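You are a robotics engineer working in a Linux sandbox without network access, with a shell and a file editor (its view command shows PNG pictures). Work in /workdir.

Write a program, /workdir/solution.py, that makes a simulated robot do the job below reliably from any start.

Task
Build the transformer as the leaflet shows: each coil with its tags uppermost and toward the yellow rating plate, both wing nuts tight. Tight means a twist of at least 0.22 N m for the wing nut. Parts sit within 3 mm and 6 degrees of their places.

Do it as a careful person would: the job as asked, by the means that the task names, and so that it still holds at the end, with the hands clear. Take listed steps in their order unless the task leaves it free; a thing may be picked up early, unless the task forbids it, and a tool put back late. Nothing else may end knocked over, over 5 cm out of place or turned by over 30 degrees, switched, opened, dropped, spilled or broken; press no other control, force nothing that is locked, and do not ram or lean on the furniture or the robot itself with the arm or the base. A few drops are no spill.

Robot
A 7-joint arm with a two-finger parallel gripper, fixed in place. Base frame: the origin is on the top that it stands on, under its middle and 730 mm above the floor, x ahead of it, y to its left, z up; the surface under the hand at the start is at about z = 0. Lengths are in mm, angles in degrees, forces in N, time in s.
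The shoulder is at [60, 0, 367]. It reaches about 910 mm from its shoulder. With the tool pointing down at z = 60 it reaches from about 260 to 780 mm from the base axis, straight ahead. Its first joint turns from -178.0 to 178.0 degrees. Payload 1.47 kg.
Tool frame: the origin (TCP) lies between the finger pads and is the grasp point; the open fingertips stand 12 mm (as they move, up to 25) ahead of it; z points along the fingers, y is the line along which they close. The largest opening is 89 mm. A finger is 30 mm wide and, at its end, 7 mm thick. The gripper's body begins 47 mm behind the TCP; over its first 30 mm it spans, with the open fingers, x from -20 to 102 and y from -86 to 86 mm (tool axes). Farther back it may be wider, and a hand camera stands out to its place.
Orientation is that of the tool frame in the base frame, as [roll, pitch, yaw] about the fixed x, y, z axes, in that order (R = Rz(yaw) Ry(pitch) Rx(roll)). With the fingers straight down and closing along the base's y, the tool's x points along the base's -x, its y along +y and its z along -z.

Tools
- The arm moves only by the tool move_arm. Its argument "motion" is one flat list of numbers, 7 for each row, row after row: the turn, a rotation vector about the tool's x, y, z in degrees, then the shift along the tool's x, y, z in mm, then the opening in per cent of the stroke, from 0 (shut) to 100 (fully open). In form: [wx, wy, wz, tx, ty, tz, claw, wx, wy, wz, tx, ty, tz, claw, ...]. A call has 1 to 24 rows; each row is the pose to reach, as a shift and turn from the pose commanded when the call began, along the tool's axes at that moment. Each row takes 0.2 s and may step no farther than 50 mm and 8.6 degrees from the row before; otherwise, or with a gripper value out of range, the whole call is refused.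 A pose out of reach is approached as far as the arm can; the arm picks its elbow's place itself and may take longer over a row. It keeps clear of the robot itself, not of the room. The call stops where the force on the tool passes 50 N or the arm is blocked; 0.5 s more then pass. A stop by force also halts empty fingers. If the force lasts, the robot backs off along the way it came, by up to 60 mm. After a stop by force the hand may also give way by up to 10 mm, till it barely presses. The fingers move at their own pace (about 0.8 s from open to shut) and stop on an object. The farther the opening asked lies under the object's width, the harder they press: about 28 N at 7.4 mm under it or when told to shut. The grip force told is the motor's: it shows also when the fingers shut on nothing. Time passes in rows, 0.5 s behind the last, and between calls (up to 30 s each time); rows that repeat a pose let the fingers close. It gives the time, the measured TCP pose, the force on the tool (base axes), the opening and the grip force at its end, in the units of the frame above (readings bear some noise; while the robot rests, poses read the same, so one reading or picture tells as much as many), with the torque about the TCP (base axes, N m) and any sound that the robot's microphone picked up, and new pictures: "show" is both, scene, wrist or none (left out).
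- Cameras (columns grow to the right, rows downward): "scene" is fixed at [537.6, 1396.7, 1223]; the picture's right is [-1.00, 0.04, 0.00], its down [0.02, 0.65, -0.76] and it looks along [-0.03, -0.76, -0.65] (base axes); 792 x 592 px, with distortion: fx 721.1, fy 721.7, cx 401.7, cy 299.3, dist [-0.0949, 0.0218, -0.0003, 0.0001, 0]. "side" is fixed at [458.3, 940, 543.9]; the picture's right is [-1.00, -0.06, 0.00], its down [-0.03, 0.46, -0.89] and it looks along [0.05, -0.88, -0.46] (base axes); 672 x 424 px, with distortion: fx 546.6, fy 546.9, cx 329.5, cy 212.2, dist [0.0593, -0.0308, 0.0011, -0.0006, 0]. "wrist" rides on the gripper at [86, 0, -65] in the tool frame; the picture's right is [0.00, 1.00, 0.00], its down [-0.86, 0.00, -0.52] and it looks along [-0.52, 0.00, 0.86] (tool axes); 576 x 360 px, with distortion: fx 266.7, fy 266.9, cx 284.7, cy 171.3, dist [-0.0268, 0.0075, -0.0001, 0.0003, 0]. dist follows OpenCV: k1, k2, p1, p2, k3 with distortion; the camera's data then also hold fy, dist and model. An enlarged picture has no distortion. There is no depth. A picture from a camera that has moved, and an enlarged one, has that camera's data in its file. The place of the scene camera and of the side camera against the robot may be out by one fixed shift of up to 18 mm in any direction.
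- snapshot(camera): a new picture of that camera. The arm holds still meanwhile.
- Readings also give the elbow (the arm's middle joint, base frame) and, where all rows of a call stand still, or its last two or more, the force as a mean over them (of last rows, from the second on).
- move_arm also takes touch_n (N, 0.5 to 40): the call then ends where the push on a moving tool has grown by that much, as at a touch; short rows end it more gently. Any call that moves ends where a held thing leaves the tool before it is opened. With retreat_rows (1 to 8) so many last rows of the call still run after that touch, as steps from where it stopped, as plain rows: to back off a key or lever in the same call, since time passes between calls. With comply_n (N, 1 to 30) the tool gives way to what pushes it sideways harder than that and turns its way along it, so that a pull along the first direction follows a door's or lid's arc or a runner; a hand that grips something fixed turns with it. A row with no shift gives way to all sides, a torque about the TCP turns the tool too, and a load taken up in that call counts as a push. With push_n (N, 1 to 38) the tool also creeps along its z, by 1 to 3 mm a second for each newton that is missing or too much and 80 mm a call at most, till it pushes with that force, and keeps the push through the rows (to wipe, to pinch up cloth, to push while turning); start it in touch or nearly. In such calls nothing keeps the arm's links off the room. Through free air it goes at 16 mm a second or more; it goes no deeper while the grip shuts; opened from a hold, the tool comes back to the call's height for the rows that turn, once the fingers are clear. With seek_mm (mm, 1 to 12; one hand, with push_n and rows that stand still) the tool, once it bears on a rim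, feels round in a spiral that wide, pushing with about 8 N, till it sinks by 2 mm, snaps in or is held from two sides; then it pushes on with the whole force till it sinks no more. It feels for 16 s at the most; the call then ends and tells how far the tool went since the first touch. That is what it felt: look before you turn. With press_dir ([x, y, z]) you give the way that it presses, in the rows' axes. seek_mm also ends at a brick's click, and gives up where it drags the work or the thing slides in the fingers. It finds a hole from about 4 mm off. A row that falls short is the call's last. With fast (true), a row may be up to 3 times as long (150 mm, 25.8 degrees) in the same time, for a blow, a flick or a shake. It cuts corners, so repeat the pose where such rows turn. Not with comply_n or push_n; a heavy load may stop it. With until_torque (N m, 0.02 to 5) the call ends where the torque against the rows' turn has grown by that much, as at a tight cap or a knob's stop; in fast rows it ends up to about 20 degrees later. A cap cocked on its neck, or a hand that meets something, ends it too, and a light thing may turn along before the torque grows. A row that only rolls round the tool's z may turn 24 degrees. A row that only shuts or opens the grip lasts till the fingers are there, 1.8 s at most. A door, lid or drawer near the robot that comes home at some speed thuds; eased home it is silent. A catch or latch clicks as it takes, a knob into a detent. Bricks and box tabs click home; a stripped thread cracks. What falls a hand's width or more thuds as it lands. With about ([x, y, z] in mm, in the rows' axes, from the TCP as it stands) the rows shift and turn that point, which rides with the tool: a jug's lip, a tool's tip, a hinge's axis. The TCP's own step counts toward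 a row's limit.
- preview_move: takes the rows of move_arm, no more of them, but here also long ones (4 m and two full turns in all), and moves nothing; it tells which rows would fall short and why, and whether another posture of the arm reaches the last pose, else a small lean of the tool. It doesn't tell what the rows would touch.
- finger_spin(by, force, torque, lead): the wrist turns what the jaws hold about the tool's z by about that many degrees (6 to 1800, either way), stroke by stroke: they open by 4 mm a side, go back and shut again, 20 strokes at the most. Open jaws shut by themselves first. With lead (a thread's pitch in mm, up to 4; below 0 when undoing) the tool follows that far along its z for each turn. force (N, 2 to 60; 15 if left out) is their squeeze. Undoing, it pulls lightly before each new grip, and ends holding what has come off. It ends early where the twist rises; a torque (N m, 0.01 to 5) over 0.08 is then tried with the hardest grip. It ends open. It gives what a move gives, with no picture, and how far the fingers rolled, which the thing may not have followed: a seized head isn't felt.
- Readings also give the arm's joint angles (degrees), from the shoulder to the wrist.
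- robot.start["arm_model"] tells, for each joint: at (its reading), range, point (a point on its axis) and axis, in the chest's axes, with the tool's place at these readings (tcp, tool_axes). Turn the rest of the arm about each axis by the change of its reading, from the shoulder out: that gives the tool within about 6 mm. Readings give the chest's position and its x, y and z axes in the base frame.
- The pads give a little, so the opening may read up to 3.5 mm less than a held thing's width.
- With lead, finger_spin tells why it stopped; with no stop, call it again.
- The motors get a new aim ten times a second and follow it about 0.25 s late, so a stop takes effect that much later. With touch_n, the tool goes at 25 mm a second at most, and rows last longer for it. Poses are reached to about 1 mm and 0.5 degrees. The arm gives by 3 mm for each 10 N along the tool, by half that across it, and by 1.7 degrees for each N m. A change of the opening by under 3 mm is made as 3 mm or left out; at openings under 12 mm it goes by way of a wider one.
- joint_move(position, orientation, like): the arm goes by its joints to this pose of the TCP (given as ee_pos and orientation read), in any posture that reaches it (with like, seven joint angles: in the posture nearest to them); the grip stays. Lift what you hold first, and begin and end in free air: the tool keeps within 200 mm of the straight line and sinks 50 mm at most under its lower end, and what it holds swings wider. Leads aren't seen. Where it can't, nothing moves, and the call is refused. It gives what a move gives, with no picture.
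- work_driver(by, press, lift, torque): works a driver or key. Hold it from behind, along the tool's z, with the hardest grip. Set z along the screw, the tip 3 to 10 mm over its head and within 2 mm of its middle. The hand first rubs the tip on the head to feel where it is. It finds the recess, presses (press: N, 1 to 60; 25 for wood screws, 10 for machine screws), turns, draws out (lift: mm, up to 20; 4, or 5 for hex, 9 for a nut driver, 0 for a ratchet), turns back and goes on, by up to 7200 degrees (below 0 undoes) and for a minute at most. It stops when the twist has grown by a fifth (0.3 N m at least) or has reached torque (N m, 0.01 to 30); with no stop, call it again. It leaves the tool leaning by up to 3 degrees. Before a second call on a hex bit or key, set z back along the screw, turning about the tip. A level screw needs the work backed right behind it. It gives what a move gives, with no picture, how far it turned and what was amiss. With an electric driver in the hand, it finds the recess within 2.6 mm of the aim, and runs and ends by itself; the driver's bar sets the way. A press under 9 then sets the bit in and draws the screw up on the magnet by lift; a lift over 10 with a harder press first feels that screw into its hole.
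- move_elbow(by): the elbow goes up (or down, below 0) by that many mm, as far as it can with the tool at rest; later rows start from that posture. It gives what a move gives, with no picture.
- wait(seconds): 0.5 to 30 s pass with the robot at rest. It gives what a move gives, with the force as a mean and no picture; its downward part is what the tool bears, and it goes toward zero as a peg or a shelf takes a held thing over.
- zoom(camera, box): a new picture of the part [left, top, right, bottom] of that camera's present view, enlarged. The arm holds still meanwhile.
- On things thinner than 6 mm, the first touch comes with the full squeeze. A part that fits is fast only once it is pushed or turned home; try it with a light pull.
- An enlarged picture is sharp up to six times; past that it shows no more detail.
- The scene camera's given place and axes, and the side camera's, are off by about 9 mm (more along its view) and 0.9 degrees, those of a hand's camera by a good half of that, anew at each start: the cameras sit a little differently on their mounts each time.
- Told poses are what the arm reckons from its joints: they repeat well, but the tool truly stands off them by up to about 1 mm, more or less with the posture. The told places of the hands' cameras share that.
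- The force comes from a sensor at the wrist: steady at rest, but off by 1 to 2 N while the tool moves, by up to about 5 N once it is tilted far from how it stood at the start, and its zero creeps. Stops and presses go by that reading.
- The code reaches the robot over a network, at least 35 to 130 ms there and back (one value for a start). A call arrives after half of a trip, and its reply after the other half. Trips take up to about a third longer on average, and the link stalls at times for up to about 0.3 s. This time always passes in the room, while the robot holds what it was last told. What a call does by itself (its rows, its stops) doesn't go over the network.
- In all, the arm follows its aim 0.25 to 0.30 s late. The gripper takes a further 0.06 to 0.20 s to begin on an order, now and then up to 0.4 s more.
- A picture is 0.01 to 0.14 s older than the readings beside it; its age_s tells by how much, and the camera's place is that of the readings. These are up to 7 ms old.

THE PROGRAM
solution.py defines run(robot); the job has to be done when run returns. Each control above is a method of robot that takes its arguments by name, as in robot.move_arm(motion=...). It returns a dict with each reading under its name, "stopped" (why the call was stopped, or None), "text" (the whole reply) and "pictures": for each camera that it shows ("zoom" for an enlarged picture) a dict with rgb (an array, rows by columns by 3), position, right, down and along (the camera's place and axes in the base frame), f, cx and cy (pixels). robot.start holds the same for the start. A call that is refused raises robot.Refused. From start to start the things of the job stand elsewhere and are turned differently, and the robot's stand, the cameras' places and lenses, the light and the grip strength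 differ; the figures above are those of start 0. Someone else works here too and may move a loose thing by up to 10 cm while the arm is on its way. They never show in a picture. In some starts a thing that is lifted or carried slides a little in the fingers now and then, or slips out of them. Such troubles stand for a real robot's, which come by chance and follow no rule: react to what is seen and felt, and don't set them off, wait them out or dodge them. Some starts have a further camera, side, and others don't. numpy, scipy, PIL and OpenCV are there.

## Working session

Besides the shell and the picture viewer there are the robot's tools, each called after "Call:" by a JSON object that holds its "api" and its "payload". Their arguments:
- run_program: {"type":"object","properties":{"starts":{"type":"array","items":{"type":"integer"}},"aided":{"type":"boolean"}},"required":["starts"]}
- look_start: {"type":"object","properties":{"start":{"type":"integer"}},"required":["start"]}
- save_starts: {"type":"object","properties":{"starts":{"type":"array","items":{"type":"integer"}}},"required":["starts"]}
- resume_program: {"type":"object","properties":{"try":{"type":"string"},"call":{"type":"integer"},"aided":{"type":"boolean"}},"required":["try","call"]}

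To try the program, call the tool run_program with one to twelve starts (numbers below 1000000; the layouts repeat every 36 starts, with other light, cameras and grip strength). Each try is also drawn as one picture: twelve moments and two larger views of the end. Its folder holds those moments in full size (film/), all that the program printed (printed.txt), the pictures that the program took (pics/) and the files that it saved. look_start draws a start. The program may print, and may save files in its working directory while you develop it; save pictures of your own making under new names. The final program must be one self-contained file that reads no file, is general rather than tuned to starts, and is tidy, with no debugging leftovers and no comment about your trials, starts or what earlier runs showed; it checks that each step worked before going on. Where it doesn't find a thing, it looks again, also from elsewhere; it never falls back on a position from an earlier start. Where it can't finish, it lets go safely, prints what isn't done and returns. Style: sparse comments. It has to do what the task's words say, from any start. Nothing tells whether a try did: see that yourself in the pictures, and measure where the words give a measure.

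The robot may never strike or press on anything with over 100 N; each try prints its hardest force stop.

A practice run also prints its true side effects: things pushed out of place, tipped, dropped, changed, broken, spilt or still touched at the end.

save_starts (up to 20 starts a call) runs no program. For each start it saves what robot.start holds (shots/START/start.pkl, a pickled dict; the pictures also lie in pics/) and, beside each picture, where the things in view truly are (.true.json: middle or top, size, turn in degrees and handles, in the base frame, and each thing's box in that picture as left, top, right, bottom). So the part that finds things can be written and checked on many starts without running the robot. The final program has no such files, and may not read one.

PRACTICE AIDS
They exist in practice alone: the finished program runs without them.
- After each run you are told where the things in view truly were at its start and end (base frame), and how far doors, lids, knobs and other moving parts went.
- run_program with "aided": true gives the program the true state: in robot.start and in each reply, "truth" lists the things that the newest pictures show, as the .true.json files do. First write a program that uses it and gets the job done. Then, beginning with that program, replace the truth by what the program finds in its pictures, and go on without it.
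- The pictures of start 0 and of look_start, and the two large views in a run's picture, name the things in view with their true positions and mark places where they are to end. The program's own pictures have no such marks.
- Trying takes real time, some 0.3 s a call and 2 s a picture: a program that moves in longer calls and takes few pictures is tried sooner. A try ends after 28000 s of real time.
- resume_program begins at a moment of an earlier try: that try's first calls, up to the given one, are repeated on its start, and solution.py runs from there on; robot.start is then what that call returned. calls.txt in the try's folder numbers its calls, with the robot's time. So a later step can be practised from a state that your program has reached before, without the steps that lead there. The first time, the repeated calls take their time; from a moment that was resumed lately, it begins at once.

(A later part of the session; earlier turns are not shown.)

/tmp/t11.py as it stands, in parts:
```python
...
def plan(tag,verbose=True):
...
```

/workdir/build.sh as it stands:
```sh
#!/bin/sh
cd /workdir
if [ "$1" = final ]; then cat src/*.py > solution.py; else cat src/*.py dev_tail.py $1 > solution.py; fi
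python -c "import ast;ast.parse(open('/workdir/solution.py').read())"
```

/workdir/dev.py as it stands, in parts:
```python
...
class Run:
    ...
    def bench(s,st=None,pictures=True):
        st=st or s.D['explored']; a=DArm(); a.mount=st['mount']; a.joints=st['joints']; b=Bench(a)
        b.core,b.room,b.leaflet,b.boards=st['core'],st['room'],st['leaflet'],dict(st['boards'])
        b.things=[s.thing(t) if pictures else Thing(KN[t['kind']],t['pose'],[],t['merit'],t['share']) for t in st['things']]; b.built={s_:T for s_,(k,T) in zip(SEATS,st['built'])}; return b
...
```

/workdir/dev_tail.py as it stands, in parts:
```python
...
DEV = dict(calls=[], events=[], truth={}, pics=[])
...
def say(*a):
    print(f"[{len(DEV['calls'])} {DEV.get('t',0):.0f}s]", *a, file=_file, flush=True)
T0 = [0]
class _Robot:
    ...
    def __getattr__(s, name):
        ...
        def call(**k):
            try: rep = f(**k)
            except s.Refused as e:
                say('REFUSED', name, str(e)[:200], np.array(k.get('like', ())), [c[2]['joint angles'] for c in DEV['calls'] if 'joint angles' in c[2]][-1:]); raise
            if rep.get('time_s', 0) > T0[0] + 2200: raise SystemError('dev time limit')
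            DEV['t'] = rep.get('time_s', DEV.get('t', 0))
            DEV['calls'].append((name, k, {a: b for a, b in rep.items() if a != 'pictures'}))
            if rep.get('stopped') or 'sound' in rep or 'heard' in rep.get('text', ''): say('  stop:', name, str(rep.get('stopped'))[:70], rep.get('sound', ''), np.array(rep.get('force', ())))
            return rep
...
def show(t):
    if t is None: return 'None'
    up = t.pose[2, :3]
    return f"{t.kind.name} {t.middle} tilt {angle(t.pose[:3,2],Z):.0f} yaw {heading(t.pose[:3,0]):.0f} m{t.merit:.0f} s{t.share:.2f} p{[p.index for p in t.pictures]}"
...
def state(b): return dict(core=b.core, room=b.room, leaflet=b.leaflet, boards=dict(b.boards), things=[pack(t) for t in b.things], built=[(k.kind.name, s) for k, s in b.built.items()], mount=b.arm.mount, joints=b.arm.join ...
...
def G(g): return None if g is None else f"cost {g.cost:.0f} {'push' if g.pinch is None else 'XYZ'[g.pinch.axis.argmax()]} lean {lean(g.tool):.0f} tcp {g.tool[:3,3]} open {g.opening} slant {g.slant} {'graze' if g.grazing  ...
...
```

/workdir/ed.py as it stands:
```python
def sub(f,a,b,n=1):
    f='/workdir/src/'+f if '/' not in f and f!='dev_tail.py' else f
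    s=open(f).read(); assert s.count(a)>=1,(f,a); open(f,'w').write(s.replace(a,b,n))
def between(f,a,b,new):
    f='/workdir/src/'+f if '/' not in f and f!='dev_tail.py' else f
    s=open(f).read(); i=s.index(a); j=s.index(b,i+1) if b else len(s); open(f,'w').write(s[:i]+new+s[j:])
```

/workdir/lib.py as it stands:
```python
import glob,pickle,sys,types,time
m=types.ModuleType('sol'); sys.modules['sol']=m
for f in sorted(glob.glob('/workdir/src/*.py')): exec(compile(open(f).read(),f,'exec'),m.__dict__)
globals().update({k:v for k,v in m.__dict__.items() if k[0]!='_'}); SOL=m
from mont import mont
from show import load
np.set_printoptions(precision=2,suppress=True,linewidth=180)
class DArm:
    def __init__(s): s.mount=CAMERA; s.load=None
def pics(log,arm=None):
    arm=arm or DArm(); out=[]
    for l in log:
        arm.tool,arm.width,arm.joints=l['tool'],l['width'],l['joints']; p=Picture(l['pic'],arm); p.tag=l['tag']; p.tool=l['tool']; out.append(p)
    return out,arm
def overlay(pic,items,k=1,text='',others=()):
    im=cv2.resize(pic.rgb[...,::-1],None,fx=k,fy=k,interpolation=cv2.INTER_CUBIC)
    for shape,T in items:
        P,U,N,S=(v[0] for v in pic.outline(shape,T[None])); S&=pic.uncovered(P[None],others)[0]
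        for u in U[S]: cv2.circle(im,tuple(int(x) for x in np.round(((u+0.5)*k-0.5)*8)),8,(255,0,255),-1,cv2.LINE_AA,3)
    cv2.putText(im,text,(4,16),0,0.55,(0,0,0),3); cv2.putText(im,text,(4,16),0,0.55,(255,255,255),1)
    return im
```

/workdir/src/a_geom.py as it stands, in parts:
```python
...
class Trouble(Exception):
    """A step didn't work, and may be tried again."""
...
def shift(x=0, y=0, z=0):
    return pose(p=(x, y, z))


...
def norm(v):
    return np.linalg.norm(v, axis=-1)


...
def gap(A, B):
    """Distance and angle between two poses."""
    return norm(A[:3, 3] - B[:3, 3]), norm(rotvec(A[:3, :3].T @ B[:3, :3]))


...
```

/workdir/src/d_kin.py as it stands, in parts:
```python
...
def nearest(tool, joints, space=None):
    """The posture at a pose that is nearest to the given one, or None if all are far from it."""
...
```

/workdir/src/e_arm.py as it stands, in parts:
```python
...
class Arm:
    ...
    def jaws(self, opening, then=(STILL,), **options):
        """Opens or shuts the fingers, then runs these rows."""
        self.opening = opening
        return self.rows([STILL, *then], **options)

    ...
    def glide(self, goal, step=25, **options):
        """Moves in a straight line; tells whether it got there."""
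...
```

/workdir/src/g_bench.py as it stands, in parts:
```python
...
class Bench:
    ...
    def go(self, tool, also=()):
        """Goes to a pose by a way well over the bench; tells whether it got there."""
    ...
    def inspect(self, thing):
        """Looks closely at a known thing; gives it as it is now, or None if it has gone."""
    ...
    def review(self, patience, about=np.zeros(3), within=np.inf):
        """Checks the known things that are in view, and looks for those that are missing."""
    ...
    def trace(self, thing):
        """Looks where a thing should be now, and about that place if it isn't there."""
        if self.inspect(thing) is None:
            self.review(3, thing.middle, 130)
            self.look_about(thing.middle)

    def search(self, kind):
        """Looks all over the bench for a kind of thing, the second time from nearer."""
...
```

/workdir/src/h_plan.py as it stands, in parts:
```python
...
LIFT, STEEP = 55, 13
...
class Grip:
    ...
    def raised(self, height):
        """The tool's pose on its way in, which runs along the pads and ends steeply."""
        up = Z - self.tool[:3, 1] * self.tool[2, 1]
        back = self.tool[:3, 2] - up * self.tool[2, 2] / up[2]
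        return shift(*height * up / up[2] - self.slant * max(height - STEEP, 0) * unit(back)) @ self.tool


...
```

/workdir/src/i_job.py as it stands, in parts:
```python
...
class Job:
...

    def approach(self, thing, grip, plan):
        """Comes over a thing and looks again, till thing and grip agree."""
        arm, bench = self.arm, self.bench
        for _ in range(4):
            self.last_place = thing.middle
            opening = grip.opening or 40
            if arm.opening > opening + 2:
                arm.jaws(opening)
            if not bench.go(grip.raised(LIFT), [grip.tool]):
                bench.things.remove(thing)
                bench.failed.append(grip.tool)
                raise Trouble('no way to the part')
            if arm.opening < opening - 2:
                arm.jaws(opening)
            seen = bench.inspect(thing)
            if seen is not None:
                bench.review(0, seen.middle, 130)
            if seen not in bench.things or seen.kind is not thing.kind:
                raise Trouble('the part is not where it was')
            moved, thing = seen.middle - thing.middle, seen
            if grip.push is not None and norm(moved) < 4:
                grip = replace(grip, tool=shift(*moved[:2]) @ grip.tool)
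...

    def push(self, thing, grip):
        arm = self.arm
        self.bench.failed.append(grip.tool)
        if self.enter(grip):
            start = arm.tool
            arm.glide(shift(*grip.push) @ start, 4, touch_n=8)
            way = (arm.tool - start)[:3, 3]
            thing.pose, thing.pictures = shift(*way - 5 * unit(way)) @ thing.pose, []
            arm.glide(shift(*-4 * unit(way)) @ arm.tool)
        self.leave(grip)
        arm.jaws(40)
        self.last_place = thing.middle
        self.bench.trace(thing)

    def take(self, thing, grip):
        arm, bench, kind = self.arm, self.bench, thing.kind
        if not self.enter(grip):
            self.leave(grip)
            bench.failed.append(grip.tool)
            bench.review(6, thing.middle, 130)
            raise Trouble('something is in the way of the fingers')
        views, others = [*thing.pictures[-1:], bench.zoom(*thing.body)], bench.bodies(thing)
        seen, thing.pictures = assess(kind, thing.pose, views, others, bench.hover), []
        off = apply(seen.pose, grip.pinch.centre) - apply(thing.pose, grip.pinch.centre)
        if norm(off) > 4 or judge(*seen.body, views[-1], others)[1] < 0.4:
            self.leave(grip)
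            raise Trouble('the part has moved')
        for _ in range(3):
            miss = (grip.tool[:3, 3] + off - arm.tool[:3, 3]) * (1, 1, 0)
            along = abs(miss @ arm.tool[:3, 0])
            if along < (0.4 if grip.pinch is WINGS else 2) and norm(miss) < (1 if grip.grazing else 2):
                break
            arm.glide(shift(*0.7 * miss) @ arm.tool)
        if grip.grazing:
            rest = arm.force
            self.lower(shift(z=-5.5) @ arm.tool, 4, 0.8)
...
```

View /workdir/runs/030_start152/film.png

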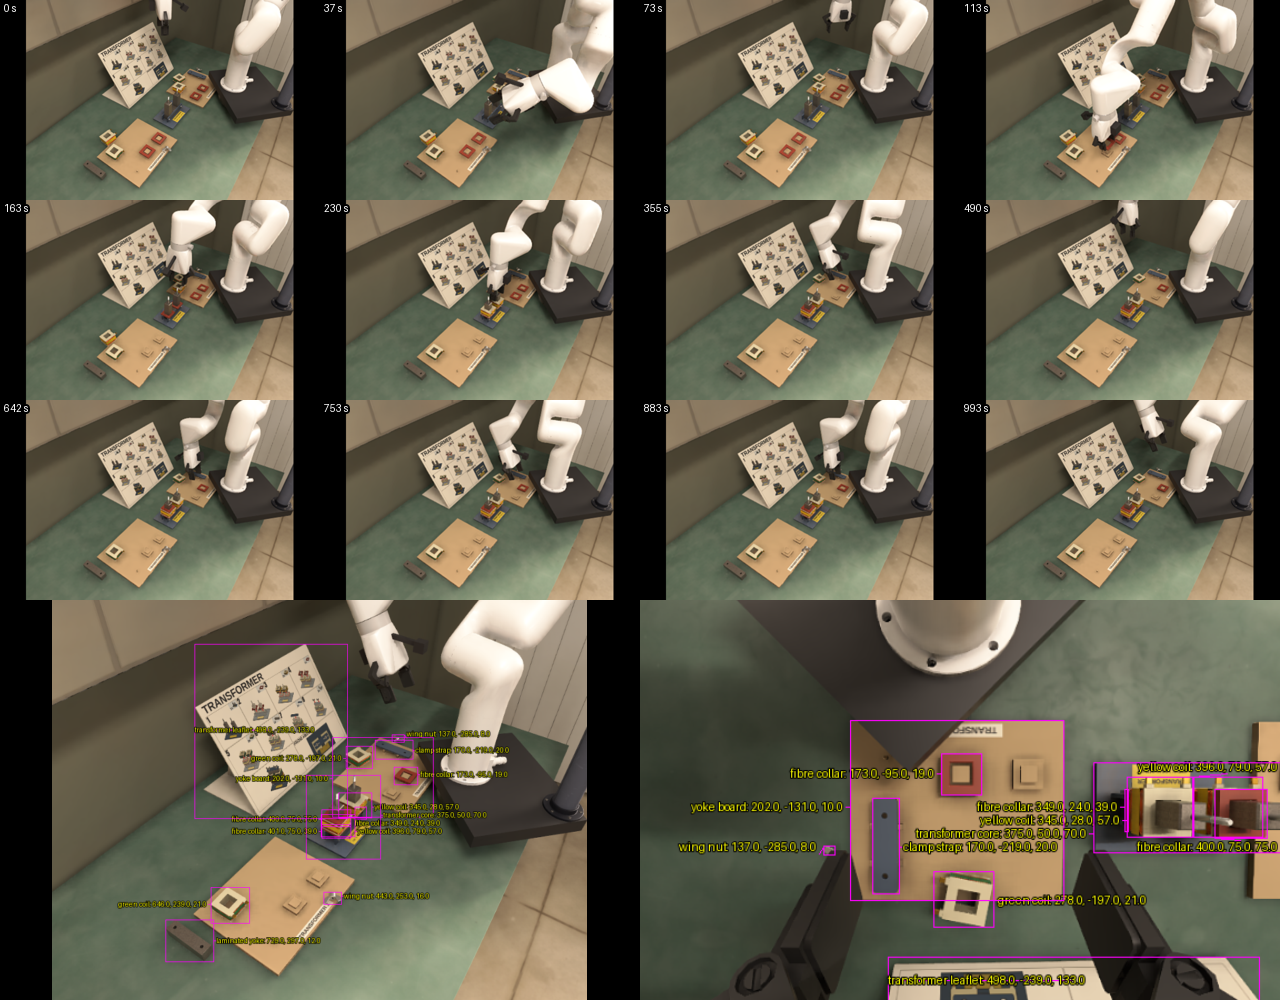

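```bash
cd /workdir && cat > x_log.py <<'EOF'


_bm = best_move
def best_move(bench, thing, slack, seat):
    g = _bm(bench, thing, slack, seat)
    say('  plan', slack, show(thing), G(g), None if g is None else (g.tool[:3, 0] * 100, g.tool[:3, 2] * 100), bench.arm.joints)
    DEV['events'].append(('state', state(bench), len(DEV['calls'])))
    return g
EOF
sed -i 's/T0\[0\] + 2200/T0[0] + LIMIT[0]/; s/^T0 = \[0\]/T0 = [0]; LIMIT = [2200]/' dev_tail.py; echo "LIMIT[0] = 400" >> x_log.py; ./build.sh x_log.py; cat dev.py | head -60
```

```text
from lib import *
import glob
KN={k.name:k for k in (*KINDS,CORE)}
class Run:
    def __init__(s,tag):
        s.dir=sorted(glob.glob(f'/workdir/runs/{tag}' if '_' in str(tag) else f'/workdir/runs/*_start{tag}'))[-1]
        s.D=pickle.load(open(s.dir+'/dev.pkl','rb')); s.cache={}
    def pic(s,i,mount=None,load=False):
        d=s.D['pics'][i]; a=DArm(); a.load=True if load or d.get('load') else None; a.tool,a.width,a.joints=d['tool'],d['width'],d['joints']; a.mount=s.D.get('explored',d)['mount'] if mount is None else mount
        p=Picture(dict(rgb=cv2.imdecode(d['png'],1),f=d['f'],cx=d['cx'],cy=d['cy']),a); p.index=i%len(s.D['pics']); return p
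    def thing(s,t): return Thing(KN[t['kind']],t['pose'],[s.pic(i) for i in t['pics']],t['merit'],t['share'])
    def bench(s,st=None,pictures=True):
        st=st or s.D['explored']; a=DArm(); a.mount=st['mount']; a.joints=st['joints']; b=Bench(a)
        b.core,b.room,b.leaflet,b.boards=st['core'],st['room'],st['leaflet'],dict(st['boards'])
        b.things=[s.thing(t) if pictures else Thing(KN[t['kind']],t['pose'],[],t['merit'],t['share']) for t in st['things']]; b.built={s_:T for s_,(k,T) in zip(SEATS,st['built'])}; return b
def show(t):
    if t is None: return 'None'
    return f"{t.kind.name} {t.middle.round(1)} tilt {angle(t.pose[:3,2],Z):.0f} yaw {heading(t.pose[:3,0]):.0f} m{t.merit:.0f} s{t.share:.2f}"
def crop(pic,thing,k=1,text=''):
    return overlay(pic,[thing.body],k,text)
def at(r,call=None,kind=None):
    """bench+arm as of a call number (1-based count of calls done)"""
    D=r.D; call=call or len(D['calls'])
    st=[e for e in D['events'] if e[0]=='state' and e[2]<=call][-1][1]; b=r.bench(st,pictures=False)
    rep=[c[2] for c in D['calls'][:call] if 'ee_pos' in c[2]][-1]
    a=Arm.__new__(Arm); a.mount=st['mount']; a.opening=0; a.load=None; a.refused=[]; a.unreached=[]; a.note(rep); b.arm=a
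    if kind:
        h=[e for e in D['events'] if e[0]=='held' and D['pics'][e[2]]['call']<=call][-1]; a.load=Load(kind.shape,h[1]['after'],a.width)
        m=apply(a.tool@a.load.pose,kind.shape.middle); b.things=[t for t in b.things if t.kind is not kind or norm((t.middle-m)[:2])>30]
    return b,a

TN={'collar':'fibre collar','yoke':'laminated yoke','strap':'clamp strap','core':'transformer core'}
def truth_err(r,i,kind,T):
    """error of a pose against the truth logged with picture i: middle, tilt"""
    c=r.D['calls'][r.D['pics'][i]['call']-1][2].get('truth',[]); m=apply(T,kind.shape.middle)
    c=[t for t in c if t['name']==TN.get(kind.name,kind.name)]
    if not c: return np.full(3,np.nan),np.nan
    t=min(c,key=lambda t:norm(np.array(t['centre'])-m)); tl=angle(T[:3,2],Z)
    return m-t['centre'],min(abs(tl-t['tilt']),abs(180-tl-t['tilt']))
def G(g): return None if g is None else f"cost {g.cost:.0f} {'push' if g.pinch is None else 'XYZ'[g.pinch.axis.argmax()]} lean {lean(g.tool):.0f} tcp {g.tool[:3,3].round()} open {g.opening} slant {g.slant} {'graze' if g.grazing else ''} {'' if g.push is None else g.push.round()}"
def at_seat(r,k,call=None):
    e=[e for e in r.D['events'] if e[0]=='state' and len(e[1]['built'])==k][0]
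    _,a=at(r,call or e[2]); b=r.bench(e[1],pictures=False); b.arm=a; return b,a
```

Call:
{"api": "run_program", "payload": {"starts": [152]}}

```text
start 152: the program ran to its end; ended at 402 s after 268 calls; force stops 0; side effects: none; picture: runs/031_start152/film.png
truly, at the start (base frame, mm): fibre collar middle [463.0, 195.0, 19.0], turned -135.0 degrees; fibre collar middle [520.0, 251.0, 19.0], turned -135.0 degrees; yellow coil middle [672.0, 154.0, 20.0], turned -53.0 degrees; green coil middle [646.0, 239.0, 21.0], turned -133.0 degrees; fibre collar middle [230.0, -39.0, 19.0], turned -135.0 degrees; fibre collar middle [173.0, -95.0, 19.0], turned -135.0 degrees; yellow coil middle [300.0, -109.0, 24.0], turned -135.0 degrees; green coil middle [278.0, -197.0, 21.0], turned -56.0 degrees; laminated yoke middle [729.0, 297.0, 12.0], turned 136.0 degrees; clamp strap middle [170.0, -219.0, 20.0], turned -45.0 degrees; wing nut middle [441.0, 253.0, 17.0], turned 169.0 degrees; wing nut middle [137.0, -285.0, 8.0], turned -51.0 degrees; transformer leaflet middle [498.0, -239.0, 133.0], turned -134.0 degrees; transformer core middle [375.0, 50.0, 70.0], turned -135.0 degrees; yoke board middle [202.0, -131.0, 10.0], turned -135.0 degrees
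truly, at the end (base frame, mm): fibre collar middle [349.0, 25.0, 39.0], turned -135.0 degrees; fibre collar middle [400.0, 75.0, 39.0], turned -44.0 degrees; yellow coil middle [346.0, 28.0, 57.0], turned -135.0 degrees; green coil middle [646.0, 239.0, 21.0], turned -133.0 degrees; fibre collar middle [400.0, 75.0, 75.0], turned -45.0 degrees; fibre collar middle [173.0, -95.0, 19.0], turned -135.0 degrees; yellow coil middle [397.0, 79.0, 57.0], turned -137.0 degrees; green coil middle [278.0, -197.0, 21.0], turned -56.0 degrees; laminated yoke middle [729.0, 297.0, 12.0], turned 136.0 degrees; clamp strap middle [170.0, -219.0, 20.0], turned -45.0 degrees; wing nut middle [443.0, 253.0, 16.0], turned 169.0 degrees; wing nut middle [137.0, -285.0, 8.0], turned -51.0 degrees; yoke board middle [202.0, -131.0, 10.0], turned -135.0 degrees; transformer leaflet middle [498.0, -239.0, 133.0], turned -134.0 degrees; transformer core middle [375.0, 50.0, 70.0], turned -135.0 degrees
explored t=83 pics=42 things=12 boards=2 leaflet=True
TROUBLE take the part slipped out
Trying the yellow coil again: the part slipped out.
TROUBLE approach the part looks different each time
Trying the collar again: the part looks different each time.
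TROUBLE approach the part looks different each time
Trying the collar again: the part looks different each time.
all
    if rep.get('time_s', 0) > T0[0] + LIMIT[0]: raise SystemError('dev time limit')
                                                ^^^^^^^^^^^^^^^^^^^^^^^^^^^^^^^^^^^
SystemError: dev time limit

t=399 real=522 cpu=130 calls=267
```

```bash
cd /workdir && awk '/collar 72|collar -36 72|collar 36 72/{n++} n>=2' runs/031_start152/debug.txt | cut -c1-330 | head -40
```

```text
[206 302s] install ======== collar 36 72
[206 302s]   plan 0 collar [173.3 -95.1  19.5] tilt 0 yaw 45 m195 s0.80 p[31, 39] cost 35 X lean 15 tcp [ 183.3 -105.1   37.6] open 62 slant 1   (array([ 68.1, -68.5, -25.9]), array([-18.3,  18.3, -96.6])) [ 10.7  -9.9   2.  152.1   0.3  37.9 -32.4]
[206 302s] choose -> collar [173.3 -95.1  19.5] tilt 0 yaw 45 m195 s0.80 p[31, 39] cost 35 X lean 15 tcp [ 183.3 -105.1   37.6] open 62 slant 1  
[210 308s] add collar [172.3 -94.8  19.7] tilt 1 yaw 45 m122 s0.67 p[31, 39, 94]
[210 308s] review 95
[211 308s]   plan 0 collar [172.3 -94.8  19.7] tilt 1 yaw 45 m122 s0.67 p[31, 39, 94] cost 50 X lean 30 tcp [ 179.7 -102.3   38. ] open 55 slant 1   (array([-60.9,  61.6,  50. ]), array([-35.1,  35.6, -86.6])) [-27.2  -4.  -15.3 169.3  -0.3  29.4   3. ]
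[216 318s] add collar [173.5 -95.4  20. ] tilt 0 yaw 45 m185 s0.82 p[39, 94, 96]
[216 318s] review 97
[217 318s]   plan 0 collar [173.5 -95.4  20. ] tilt 0 yaw 45 m185 s0.82 p[39, 94, 96] cost 36 X lean 15 tcp [ 183.5 -105.4   38.1] open 62 slant 1   (array([ 68.3, -68.3, -25.9]), array([-18.3,  18.3, -96.6])) [-117.2   21.9   67.8  155.9  -26.6   50.7 -156.6]
[222 328s] add collar [172.3 -95.   19.8] tilt 1 yaw 45 m120 s0.68 p[94, 96, 98]
[222 328s] review 99
[223 328s]   plan 0 collar [172.3 -95.   19.8] tilt 1 yaw 45 m120 s0.68 p[94, 96, 98] cost 50 X lean 30 tcp [ 179.7 -102.5   38.1] open 55 slant 1   (array([-60.9,  61.6,  50. ]), array([-35.1,  35.6, -86.6])) [-51.3  -3.9  10.  169.2   3.1  29.5   0.6]
[228 337s] add collar [173.5 -95.3  20.1] tilt 0 yaw 45 m179 s0.81 p[96, 98, 100]
[228 337s] review 101
[229 337s]   plan 0 collar [173.5 -95.3  20.1] tilt 0 yaw 45 m179 s0.81 p[96, 98, 100] cost 36 X lean 15 tcp [ 183.5 -105.3   38.2] open 62 slant 1   (array([ 68.5, -68.1, -25.9]), array([-18.3,  18.3, -96.6])) [-117.3   21.9   68.   155.9  -26.6   50.7 -156.6]
[229 337s] approach TROUBLE the part looks different each time
[230 340s] look_about ([], array([172.3, -95. ,  19.8]))
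[230 340s]   plan 0 collar [173.5 -95.3  20.1] tilt 0 yaw 45 m179 s0.81 p[96, 98, 100] cost 36 X lean 15 tcp [ 183.5 -105.3   38.2] open 62 slant 1   (array([ 68.5, -68.1, -25.9]), array([-18.3,  18.3, -96.6])) [-117.5   21.7   68.2  155.9  -26.5   50.7 -156.7]
[230 340s] choose -> collar [173.5 -95.3  20.1] tilt 0 yaw 45 m179 s0.81 p[96, 98, 100] cost 36 X lean 15 tcp [ 183.5 -105.3   38.2] open 62 slant 1  
[235 349s] add collar [172.4 -95.2  19.9] tilt 0 yaw 45 m120 s0.68 p[98, 100, 102]
[235 349s] review 103
[236 349s]   plan 0 collar [172.4 -95.2  19.9] tilt 0 yaw 45 m120 s0.68 p[98, 100, 102] cost 50 X lean 30 tcp [ 179.8 -102.7   38.2] open 55 slant 1   (array([-61.1,  61.4,  50. ]), array([-35.3,  35.4, -86.6])) [-53.8  -3.9  12.7 169.2   3.4  29.6   0.6]
[241 358s] add collar [173.5 -95.4  20.1] tilt 1 yaw 45 m177 s0.81 p[100, 102, 104]
[241 358s] review 105
[242 358s]   plan 0 collar [173.5 -95.4  20.1] tilt 1 yaw 45 m177 s0.81 p[100, 102, 104] cost 36 X lean 15 tcp [ 183.5 -105.4   38.2] open 62 slant 1   (array([ 68.5, -68.1, -25.9]), array([-18.3,  18.3, -96.6])) [-118.2   22.7   68.7  155.7  -27.7   51.3 -156. ]
[247 368s] add collar [172.4 -95.2  20. ] tilt 0 yaw 45 m119 s0.68 p[102, 104, 106]
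[247 368s] review 107
[248 368s]   plan 0 collar [172.4 -95.2  20. ] tilt 0 yaw 45 m119 s0.68 p[102, 104, 106] cost 50 X lean 30 tcp [ 179.8 -102.7   38.2] open 55 slant 1   (array([-61.2,  61.3,  50. ]), array([-35.3,  35.4, -86.6])) [-54.5  -3.8  13.3 169.1   3.5  29.7   0.3]
[253 378s] add collar [173.3 -95.5  20. ] tilt 1 yaw 45 m173 s0.80 p[104, 106, 108]
[253 378s] review 109
[254 378s]   plan 0 collar [173.3 -95.5  20. ] tilt 1 yaw 45 m173 s0.80 p[104, 106, 108] cost 36 X lean 15 tcp [ 183.4 -105.5   38.1] open 62 slant 1   (array([ 68.4, -68.2, -25.9]), array([-18.3,  18.3, -96.6])) [-118.    22.5   68.4  155.8  -27.5   51.1 -156.2]
[254 378s] approach TROUBLE the part looks different each time
[255 380s] look_about ([], array([172.4, -95.2,  20. ]))
[255 380s]   plan 0 collar [173.3 -95.5  20. ] tilt 1 yaw 45 m173 s0.80 p[104, 106, 108] cost 36 X lean 15 tcp [ 183.4 -105.5   38.1] open 62 slant 1   (array([ 68.4, -68.2, -25.9]), array([-18.3,  18.3, -96.6])) [-118.    22.5   68.4  155.7  -27.5   51.1 -156.2]
[255 380s] choose -> collar [173.3 -95.5  20. ] tilt 1 yaw 45 m173 s0.80 p[104, 106, 108] cost 36 X lean 15 tcp [ 183.4 -105.5   38.1] open 62 slant 1  
[260 390s] add collar [172.5 -95.4  20. ] tilt 0 yaw 45 m118 s0.68 p[106, 108, 110]
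[260 390s] review 111
[261 390s]   plan 0 collar [172.5 -95.4  20. ] tilt 0 yaw 45 m118 s0.68 p[106, 108, 110] cost 50 X lean 30 tcp [ 180.  -102.9   38.3] open 55 slant 1   (array([-61.1,  61.4,  50. ]), array([-35.3,  35.5, -86.6])) [-51.8  -3.7  10.3 169.1   3.3  29.5   0.1]
[266 399s] add collar [173.3 -95.5  20. ] tilt 0 yaw 45 m174 s0.80 p[108, 110, 112]
[266 399s] review 113
```

```bash
cd /workdir && cat > /tmp/fix.py <<'EOF'
import sys; sys.path.insert(0,'/workdir')
from ed import *
between('i_job.py', "    def approach(self, thing, grip, plan):", "    def push(self, thing, grip):", '''    def failure(self, grip, reason):
        """Notes a grip as one to avoid; gives the trouble to raise."""
        self.bench.failed.append(grip.tool)
        return Trouble(reason)

    def approach(self, thing, grip, plan):
        """Comes over a thing and looks again, till thing and grip agree."""
        arm, bench = self.arm, self.bench
        for attempt in range(4):
            self.last_place, tried = thing.middle, grip
            opening = grip.opening or 40
            if arm.opening > opening + 2:
                arm.jaws(opening)
            if not bench.go(grip.raised(LIFT), [grip.tool]):
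                bench.things.remove(thing)
                raise self.failure(tried, 'no way to the part')
            if arm.opening < opening - 2:
                arm.jaws(opening)
            seen = bench.inspect(thing)
            if seen is not None:
                bench.review(0, seen.middle, 130)
            if seen not in bench.things or seen.kind is not thing.kind:
                raise self.failure(tried, 'the part is not where it was')
            moved, thing = seen.middle - thing.middle, seen
            if grip.push is not None and norm(moved) < 4:
                grip = replace(grip, tool=shift(*moved[:2]) @ grip.tool)
            else:
                grip = plan(bench, thing, 0) or plan(bench, thing, 2)
            if grip is None:
                raise self.failure(tried, 'no room for the fingers')
            distance, turned = gap(arm.tool, grip.raised(LIFT))
            if distance < 15 and turned < 18 and nearest(grip.tool, arm.joints) is not None:
                if abs(grip.opening - arm.opening) > 2:
                    arm.jaws(grip.opening)
                arm.glide(grip.raised(LIFT))
                return thing, grip
            if attempt or norm(moved) < 3:
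                bench.failed.append(tried.tool)
        raise Trouble('the part looks different each time')

''')
sub('i_job.py', """            bench.failed.append(grip.tool)
            bench.review(6, thing.middle, 130)
            raise Trouble('something is in the way of the fingers')
""", """            bench.review(6, thing.middle, 130)
            raise self.failure(grip, 'something is in the way of the fingers')
""")
sub('i_job.py', """            raise Trouble('the part has moved')
""", """            raise self.failure(grip, 'the part has moved')
""")
sub('i_job.py', """            bench.failed.append(grip.tool)
            bench.trace(thing)
            raise Trouble('the fingers did not close on the part')
""", """            bench.trace(thing)
            raise self.failure(grip, 'the fingers did not close on the part')
""")
EOF
python /tmp/fix.py && ./build.sh final && python /tmp/unused.py
# how often would the new rule fire in logged runs? count approaches that needed more than one look
python - <<'EOF'
import glob,re
tot=multi=0
for f in sorted(glob.glob('/workdir/runs/02[5-9]_*/debug.txt')):
    L=open(f).read().splitlines(); n=None
    for l in L:
        if 'choose ->' in l: n=0
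        elif n is not None and re.search(r'\] review ',l): n+=1
        elif n is not None and 'approach' in l:
            tot+=1; multi+=n>1; n=None
print(tot,multi)
EOF
grep -h 'TROUBLE' runs/02[5-9]_*/debug.txt | sed 's/.*TROUBLE//' | sort | uniq -c | sort -rn
```

```text
unused def run
unused arg on_bench _
undefined set()
683 15
     39  no way to the part
     24  the part slipped out
     22  no way to take the wing nut
     14  no way with the part
     14  no way to take the yoke
     14  no room for the fingers
     12  the part is not where it was
      7  the part has moved
      5  the part is not seen on its seat
      1  the part looks different each time
      1  the part is not seen between the fingers
      1  the fingers did not close on the part
      1  something is in the way of the fingers
```

Call:
{"api": "run_program", "payload": {"starts": [152,145,147,151,156,171,174,175]}}

```text
start 152: the program ran to its end; ended at 872 s after 540 calls; force stops 0; side effects: none; picture: runs/032_start152/film.png
truly, at the start (base frame, mm): fibre collar middle [463.0, 195.0, 19.0], turned -135.0 degrees; fibre collar middle [520.0, 251.0, 19.0], turned -135.0 degrees; yellow coil middle [672.0, 154.0, 20.0], turned -53.0 degrees; green coil middle [646.0, 239.0, 21.0], turned -133.0 degrees; fibre collar middle [230.0, -39.0, 19.0], turned -135.0 degrees; fibre collar middle [173.0, -95.0, 19.0], turned -135.0 degrees; yellow coil middle [300.0, -109.0, 24.0], turned -135.0 degrees; green coil middle [278.0, -197.0, 21.0], turned -56.0 degrees; laminated yoke middle [729.0, 297.0, 12.0], turned 136.0 degrees; clamp strap middle [170.0, -219.0, 20.0], turned -45.0 degrees; wing nut middle [441.0, 253.0, 17.0], turned 169.0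 degrees; wing nut middle [137.0, -285.0, 8.0], turned -51.0 degrees; transformer leaflet middle [498.0, -239.0, 133.0], turned -134.0 degrees; transformer core middle [375.0, 50.0, 70.0], turned -135.0 degrees; yoke board middle [202.0, -131.0, 10.0], turned -135.0 degrees
truly, at the end (base frame, mm): fibre collar middle [349.0, 24.0, 39.0], turned 135.0 degrees; fibre collar middle [400.0, 75.0, 39.0], turned -45.0 degrees; yellow coil middle [345.0, 28.0, 57.0], turned -134.0 degrees; green coil middle [396.0, 79.0, 90.0], turned -135.0 degrees; fibre collar middle [400.0, 75.0, 75.0], turned -45.0 degrees; fibre collar middle [349.0, 24.0, 75.0], turned -44.0 degrees; yellow coil middle [396.0, 79.0, 57.0], turned -135.0 degrees; green coil middle [345.0, 28.0, 90.0], turned -135.0 degrees; laminated yoke middle [374.0, 49.0, 117.0], turned 46.0 degrees; clamp strap middle [375.0, 50.0, 131.0], turned 45.0 degrees; wing nut middle [349.0, 24.0, 144.0], turned -83.0 degrees; wing nut middle [400.0, 75.0, 144.0], turned -84.0 degrees; transformer core middle [375.0, 50.0, 70.0], turned -135.0 degrees; yoke board middle [202.0, -131.0, 10.0], turned -135.0 degrees; transformer leaflet middle [498.0, -239.0, 133.0], turned -134.0 degrees; coil board middle [555.0, 223.0, 10.0], turned -135.0 degrees

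start 145: the program ran to its end; ended at 945 s after 582 calls; force stops 0; side effects: none; picture: runs/032_start145/film.png
truly, at the start (base frame, mm): fibre collar middle [242.0, 411.0, 19.0], turned -89.0 degrees; fibre collar middle [241.0, 491.0, 19.0], turned -89.0 degrees; yellow coil middle [385.0, 480.0, 24.0], turned -174.0 degrees; green coil middle [390.0, 678.0, 12.0], turned 120.0 degrees; fibre collar middle [230.0, 46.0, 19.0], turned -96.0 degrees; fibre collar middle [222.0, -33.0, 19.0], turned -96.0 degrees; yellow coil middle [351.0, 24.0, 24.0], turned 83.0 degrees; green coil middle [321.0, -43.0, 21.0], turned -96.0 degrees; laminated yoke middle [202.0, 640.0, 19.0], turned -37.0 degrees; clamp strap middle [298.0, -131.0, 20.0], turned -6.0 degrees; wing nut middle [408.0, 558.0, 8.0], turned 92.0 degrees; wing nut middle [390.0, -48.0, 7.0], turned -137.0 degrees; yoke board middle [267.0, -43.0, 10.0], turned -96.0 degrees; transformer core middle [280.0, 250.0, 70.0], turned -90.0 degrees; transformer leaflet middle [563.0, 365.0, 133.0], turned -88.0 degrees
truly, at the end (base frame, mm): fibre collar middle [280.0, 214.0, 39.0], turned -90.0 degrees; fibre collar middle [280.0, 286.0, 39.0], turned 1.0 degrees; yellow coil middle [274.0, 286.0, 57.0], turned -90.0 degrees; green coil middle [274.0, 214.0, 90.0], turned -90.0 degrees; fibre collar middle [280.0, 214.0, 75.0], turned -2.0 degrees; fibre collar middle [280.0, 286.0, 75.0], turned 90.0 degrees; yellow coil middle [274.0, 214.0, 57.0], turned -92.0 degrees; green coil middle [275.0, 286.0, 90.0], turned -90.0 degrees; laminated yoke middle [280.0, 250.0, 117.0], turned -90.0 degrees; clamp strap middle [280.0, 250.0, 131.0], turned -90.0 degrees;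 wing nut middle [280.0, 286.0, 144.0], turned 144.0 degrees; wing nut middle [280.0, 214.0, 144.0], turned -70.0 degrees; transformer core middle [280.0, 250.0, 70.0], turned -90.0 degrees; yoke board middle [267.0, -43.0, 10.0], turned -96.0 degrees; transformer leaflet middle [563.0, 365.0, 133.0], turned -88.0 degrees; coil board middle [286.0, 496.0, 10.0], turned -89.0 degrees
Trying the collar again: the part is not seen on its seat.

start 147: the program ran to its end; ended at 949 s after 599 calls; force stops 0; side effects: none; picture: runs/032_start147/film.png
truly, at the start (base frame, mm): fibre collar middle [420.0, 61.0, 19.0], turned -127.0 degrees; fibre collar middle [469.0, 124.0, 19.0], turned -127.0 degrees; yellow coil middle [500.0, 29.0, 24.0], turned -91.0 degrees; green coil middle [595.0, 75.0, 21.0], turned 58.0 degrees; fibre collar middle [159.0, -180.0, 19.0], turned -135.0 degrees; fibre collar middle [103.0, -237.0, 19.0], turned -135.0 degrees; yellow coil middle [39.0, -437.0, 15.0], turned 27.0 degrees; green coil middle [173.0, -307.0, 21.0], turned -135.0 degrees; laminated yoke middle [578.0, 196.0, 21.0], turned 59.0 degrees; clamp strap middle [99.0, -361.0, 20.0], turned -45.0 degrees; wing nut middle [393.0, 151.0, 8.0], turned -59.0 degrees; wing nut middle [25.0, -286.0, 20.0], turned -135.0 degrees; coil board middle [508.0, 101.0, 10.0], turned -127.0 degrees; transformer core middle [304.0, -92.0, 70.0], turned -135.0 degrees; transformer leaflet middle [387.0, -365.0, 133.0], turned -141.0 degrees
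truly, at the end (base frame, mm): fibre collar middle [329.0, -66.0, 39.0], turned -44.0 degrees; fibre collar middle [278.0, -117.0, 39.0], turned 45.0 degrees; yellow coil middle [275.0, -114.0, 57.0], turned -135.0 degrees; green coil middle [274.0, -113.0, 90.0], turned -135.0 degrees; fibre collar middle [279.0, -117.0, 75.0], turned -45.0 degrees; fibre collar middle [329.0, -66.0, 75.0], turned -44.0 degrees; yellow coil middle [326.0, -62.0, 57.0], turned -134.0 degrees; green coil middle [326.0, -62.0, 90.0], turned -135.0 degrees; laminated yoke middle [304.0, -91.0, 117.0], turned -135.0 degrees; clamp strap middle [304.0, -91.0, 131.0], turned -135.0 degrees; wing nut middle [279.0, -117.0, 144.0], turned 71.0 degrees; wing nut middle [329.0, -66.0, 144.0], turned -111.0 degrees; transformer core middle [304.0, -92.0, 70.0], turned -135.0 degrees; transformer leaflet middle [387.0, -365.0, 133.0], turned -141.0 degrees; yoke board middle [131.0, -272.0, 10.0], turned -135.0 degrees; coil board middle [508.0, 101.0, 10.0], turned -127.0 degrees
Trying the green coil again: the part slipped out.
Trying the green coil again: the part slipped out.

start 151: the program ran to its end; ended at 964 s after 606 calls; force stops 0; side effects: none; picture: runs/032_start151/film.png
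truly, at the start (base frame, mm): fibre collar middle [467.0, 130.0, 19.0], turned -136.0 degrees; fibre collar middle [524.0, 185.0, 19.0], turned -136.0 degrees; yellow coil middle [563.0, 68.0, 24.0], turned -44.0 degrees; green coil middle [682.0, 93.0, 17.0], turned -19.0 degrees; fibre collar middle [197.0, -101.0, 19.0], turned -131.0 degrees; fibre collar middle [145.0, -161.0, 19.0], turned -131.0 degrees; yellow coil middle [272.0, -166.0, 24.0], turned -131.0 degrees; green coil middle [220.0, -226.0, 21.0], turned -131.0 degrees; laminated yoke middle [619.0, 187.0, 21.0], turned -60.0 degrees; clamp strap middle [149.0, -284.0, 20.0], turned -41.0 degrees; wing nut middle [648.0, 278.0, 7.0], turned 109.0 degrees; wing nut middle [170.0, -371.0, 8.0], turned 75.0 degrees; transformer core middle [375.0, -21.0, 70.0], turned -135.0 degrees; coil board middle [559.0, 156.0, 10.0], turned -136.0 degrees; transformer leaflet middle [480.0, -292.0, 133.0], turned -141.0 degrees
truly, at the end (base frame, mm): fibre collar middle [400.0, 4.0, 39.0], turned 45.0 degrees; fibre collar middle [350.0, -46.0, 39.0], turned -135.0 degrees; yellow coil middle [396.0, 8.0, 57.0], turned -135.0 degrees; green coil middle [346.0, -43.0, 90.0], turned -135.0 degrees; fibre collar middle [350.0, -46.0, 75.0], turned -45.0 degrees; fibre collar middle [401.0, 4.0, 75.0], turned -135.0 degrees; yellow coil middle [346.0, -43.0, 57.0], turned -135.0 degrees; green coil middle [396.0, 8.0, 90.0], turned -134.0 degrees; laminated yoke middle [375.0, -20.0, 117.0], turned 45.0 degrees; clamp strap middle [375.0, -21.0, 131.0], turned 45.0 degrees; wing nut middle [400.0, 4.0, 144.0], turned 66.0 degrees; wing nut middle [349.0, -47.0, 144.0], turned 68.0 degrees; transformer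 core middle [375.0, -21.0, 70.0], turned -135.0 degrees; transformer leaflet middle [480.0, -292.0, 133.0], turned -141.0 degrees; yoke board middle [175.0, -194.0, 10.0], turned -131.0 degrees; coil board middle [559.0, 156.0, 10.0], turned -136.0 degrees

start 156: the program ran to its end; ended at 970 s after 606 calls; force stops 0; side effects: none; picture: runs/032_start156/film.png
truly, at the start (base frame, mm): fibre collar middle [515.0, -240.0, 19.0], turned 180.0 degrees; fibre collar middle [595.0, -240.0, 19.0], turned 180.0 degrees; yellow coil middle [618.0, -325.0, 24.0], turned -79.0 degrees; green coil middle [769.0, -173.0, 12.0], turned 43.0 degrees; fibre collar middle [185.0, -240.0, 19.0], turned 180.0 degrees; fibre collar middle [105.0, -240.0, 19.0], turned 180.0 degrees; yellow coil middle [185.0, -340.0, 24.0], turned 180.0 degrees; green coil middle [105.0, -340.0, 21.0], turned 180.0 degrees; laminated yoke middle [740.0, -407.0, 18.0], turned -11.0 degrees; clamp strap middle [15.0, -325.0, 20.0], turned -90.0 degrees; wing nut middle [517.0, -405.0, 8.0], turned -81.0 degrees; wing nut middle [-76.0, -274.0, 8.0], turned 81.0 degrees; transformer core middle [350.0, -280.0, 70.0], turned 180.0 degrees; coil board middle [600.0, -285.0, 10.0], turned 180.0 degrees
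truly, at the end (base frame, mm): fibre collar middle [314.0, -280.0, 39.0], turned 179.0 degrees; fibre collar middle [386.0, -280.0, 75.0], turned -90.0 degrees; yellow coil middle [386.0, -274.0, 57.0], turned 179.0 degrees; green coil middle [314.0, -275.0, 90.0], turned -180.0 degrees; fibre collar middle [386.0, -280.0, 39.0], turned -180.0 degrees; fibre collar middle [314.0, -280.0, 75.0], turned 179.0 degrees; yellow coil middle [314.0, -274.0, 57.0], turned 179.0 degrees; green coil middle [386.0, -274.0, 90.0], turned -180.0 degrees; laminated yoke middle [350.0, -280.0, 117.0], turned 180.0 degrees; clamp strap middle [350.0, -280.0, 131.0], turned -180.0 degrees; wing nut middle [314.0, -280.0, 144.0], turned 20.0 degrees; wing nut middle [386.0, -280.0, 144.0], turned -125.0 degrees; transformer core middle [350.0, -280.0, 70.0], turned -180.0 degrees; transformer leaflet middle [357.0, -560.0, 133.0], turned 180.0 degrees; yoke board middle [100.0, -285.0, 10.0], turned 180.0 degrees; coil board middle [600.0, -285.0, 10.0], turned 180.0 degrees

start 171: the program ran to its end; ended at 924 s after 564 calls; force stops 0; side effects: none; picture: runs/032_start171/film.png
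truly, at the start (base frame, mm): fibre collar middle [534.0, 195.0, 19.0], turned -135.0 degrees; fibre collar middle [590.0, 251.0, 19.0], turned -135.0 degrees; yellow coil middle [608.0, 378.0, 21.0], turned 133.0 degrees; green coil middle [792.0, 207.0, 17.0], turned 74.0 degrees; fibre collar middle [301.0, -39.0, 19.0], turned -135.0 degrees; fibre collar middle [244.0, -95.0, 19.0], turned -135.0 degrees; yellow coil middle [371.0, -109.0, 24.0], turned -135.0 degrees; green coil middle [314.0, -166.0, 21.0], turned -135.0 degrees; laminated yoke middle [627.0, 188.0, 21.0], turned -139.0 degrees; clamp strap middle [240.0, -219.0, 20.0], turned -45.0 degrees; wing nut middle [553.0, 324.0, 7.0], turned 90.0 degrees; wing nut middle [195.0, -264.0, 8.0], turned 146.0 degrees; transformer core middle [445.0, 50.0, 70.0], turned -135.0 degrees; coil board middle [626.0, 223.0, 10.0], turned -135.0 degrees; transformer leaflet middle [642.0, -128.0, 133.0], turned -133.0 degrees
truly, at the end (base frame, mm): fibre collar middle [471.0, 75.0, 39.0], turned -45.0 degrees; fibre collar middle [420.0, 24.0, 39.0], turned -135.0 degrees; yellow coil middle [416.0, 28.0, 57.0], turned -135.0 degrees; green coil middle [416.0, 28.0, 90.0], turned -135.0 degrees; fibre collar middle [471.0, 75.0, 75.0], turned -45.0 degrees; fibre collar middle [420.0, 25.0, 75.0], turned -135.0 degrees; yellow coil middle [467.0, 79.0, 57.0], turned -135.0 degrees; green coil middle [467.0, 79.0, 90.0], turned -135.0 degrees; laminated yoke middle [446.0, 50.0, 117.0], turned 45.0 degrees; clamp strap middle [445.0, 50.0, 131.0], turned 45.0 degrees; wing nut middle [420.0, 24.0, 144.0], turned 102.0 degrees; wing nut middle [471.0, 75.0, 144.0], turned 98.0 degrees; transformer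 core middle [446.0, 50.0, 70.0], turned -135.0 degrees; transformer leaflet middle [642.0, -128.0, 133.0], turned -133.0 degrees; yoke board middle [272.0, -131.0, 10.0], turned -135.0 degrees; coil board middle [626.0, 223.0, 10.0], turned -135.0 degrees

start 174: the program ran to its end; ended at 929 s after 545 calls; force stops 0; side effects: none; picture: runs/032_start174/film.png
truly, at the start (base frame, mm): fibre collar middle [392.0, 124.0, 19.0], turned -135.0 degrees; fibre collar middle [449.0, 180.0, 19.0], turned -135.0 degrees; yellow coil middle [617.0, 259.0, 15.0], turned -9.0 degrees; green coil middle [577.0, 98.0, 21.0], turned 13.0 degrees; fibre collar middle [159.0, -110.0, 19.0], turned -135.0 degrees; fibre collar middle [103.0, -166.0, 19.0], turned -135.0 degrees; yellow coil middle [229.0, -180.0, 24.0], turned -135.0 degrees; green coil middle [35.0, -352.0, 12.0], turned 94.0 degrees; laminated yoke middle [550.0, 331.0, 17.0], turned 40.0 degrees; clamp strap middle [99.0, -290.0, 20.0], turned -45.0 degrees; wing nut middle [452.0, 114.0, 16.0], turned 45.0 degrees; wing nut middle [25.0, -216.0, 20.0], turned -135.0 degrees; coil board middle [484.0, 152.0, 10.0], turned -135.0 degrees; transformer core middle [304.0, -21.0, 70.0], turned -135.0 degrees
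truly, at the end (base frame, mm): fibre collar middle [330.0, 5.0, 39.0], turned -43.0 degrees; fibre collar middle [279.0, -46.0, 39.0], turned 45.0 degrees; yellow coil middle [326.0, 9.0, 57.0], turned -134.0 degrees; green coil middle [326.0, 8.0, 90.0], turned -134.0 degrees; fibre collar middle [279.0, -46.0, 75.0], turned -135.0 degrees; fibre collar middle [330.0, 5.0, 75.0], turned -44.0 degrees; yellow coil middle [275.0, -42.0, 57.0], turned -135.0 degrees; green coil middle [275.0, -42.0, 90.0], turned -135.0 degrees; laminated yoke middle [304.0, -20.0, 117.0], turned -135.0 degrees; clamp strap middle [304.0, -21.0, 131.0], turned -135.0 degrees; wing nut middle [279.0, -47.0, 144.0], turned -90.0 degrees; wing nut middle [329.0, 5.0, 144.0], turned 66.0 degrees; transformer core middle [304.0, -21.0, 70.0], turned -135.0 degrees; yoke board middle [131.0, -201.0, 10.0], turned -135.0 degrees; transformer leaflet middle [546.0, -168.0, 133.0], turned -139.0 degrees; coil board middle [484.0, 152.0, 10.0], turned -135.0 degrees

start 175: the program ran to its end; ended at 1062 s after 638 calls; force stops 0; side effects: none; picture: runs/032_start175/film.png
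truly, at the start (base frame, mm): fibre collar middle [463.0, 195.0, 19.0], turned -135.0 degrees; fibre collar middle [520.0, 251.0, 19.0], turned -135.0 degrees; yellow coil middle [533.0, 354.0, 24.0], turned 128.0 degrees; green coil middle [597.0, 221.0, 21.0], turned -112.0 degrees; fibre collar middle [230.0, -39.0, 19.0], turned -135.0 degrees; fibre collar middle [173.0, -95.0, 19.0], turned -135.0 degrees; yellow coil middle [341.0, -160.0, 22.0], turned 141.0 degrees; green coil middle [159.0, -321.0, 12.0], turned -35.0 degrees; laminated yoke middle [689.0, 305.0, 13.0], turned -47.0 degrees; clamp strap middle [170.0, -219.0, 20.0], turned -45.0 degrees; wing nut middle [454.0, 305.0, 8.0], turned 20.0 degrees; wing nut middle [95.0, -145.0, 20.0], turned -135.0 degrees; transformer core middle [375.0, 50.0, 70.0], turned -135.0 degrees; transformer leaflet middle [629.0, -104.0, 133.0], turned -138.0 degrees; coil board middle [555.0, 223.0, 10.0], turned -135.0 degrees
truly, at the end (base frame, mm): fibre collar middle [400.0, 76.0, 39.0], turned -45.0 degrees; fibre collar middle [349.0, 24.0, 39.0], turned -135.0 degrees; yellow coil middle [396.0, 79.0, 57.0], turned -135.0 degrees; green coil middle [345.0, 28.0, 90.0], turned -136.0 degrees; fibre collar middle [400.0, 76.0, 75.0], turned -45.0 degrees; fibre collar middle [349.0, 25.0, 75.0], turned -45.0 degrees; yellow coil middle [345.0, 28.0, 57.0], turned -133.0 degrees; green coil middle [396.0, 79.0, 90.0], turned -135.0 degrees; laminated yoke middle [374.0, 50.0, 117.0], turned -135.0 degrees; clamp strap middle [375.0, 50.0, 131.0], turned 45.0 degrees; wing nut middle [349.0, 24.0, 144.0], turned -89.0 degrees; wing nut middle [400.0, 75.0, 144.0], turned 96.0 degrees; transformer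 core middle [375.0, 50.0, 70.0], turned -135.0 degrees; yoke board middle [202.0, -131.0, 10.0], turned -135.0 degrees; transformer leaflet middle [629.0, -104.0, 133.0], turned -138.0 degrees; coil board middle [555.0, 223.0, 10.0], turned -135.0 degrees
Trying the yoke again: no way to the part.
Trying the wing nut again: no way to the part.
```

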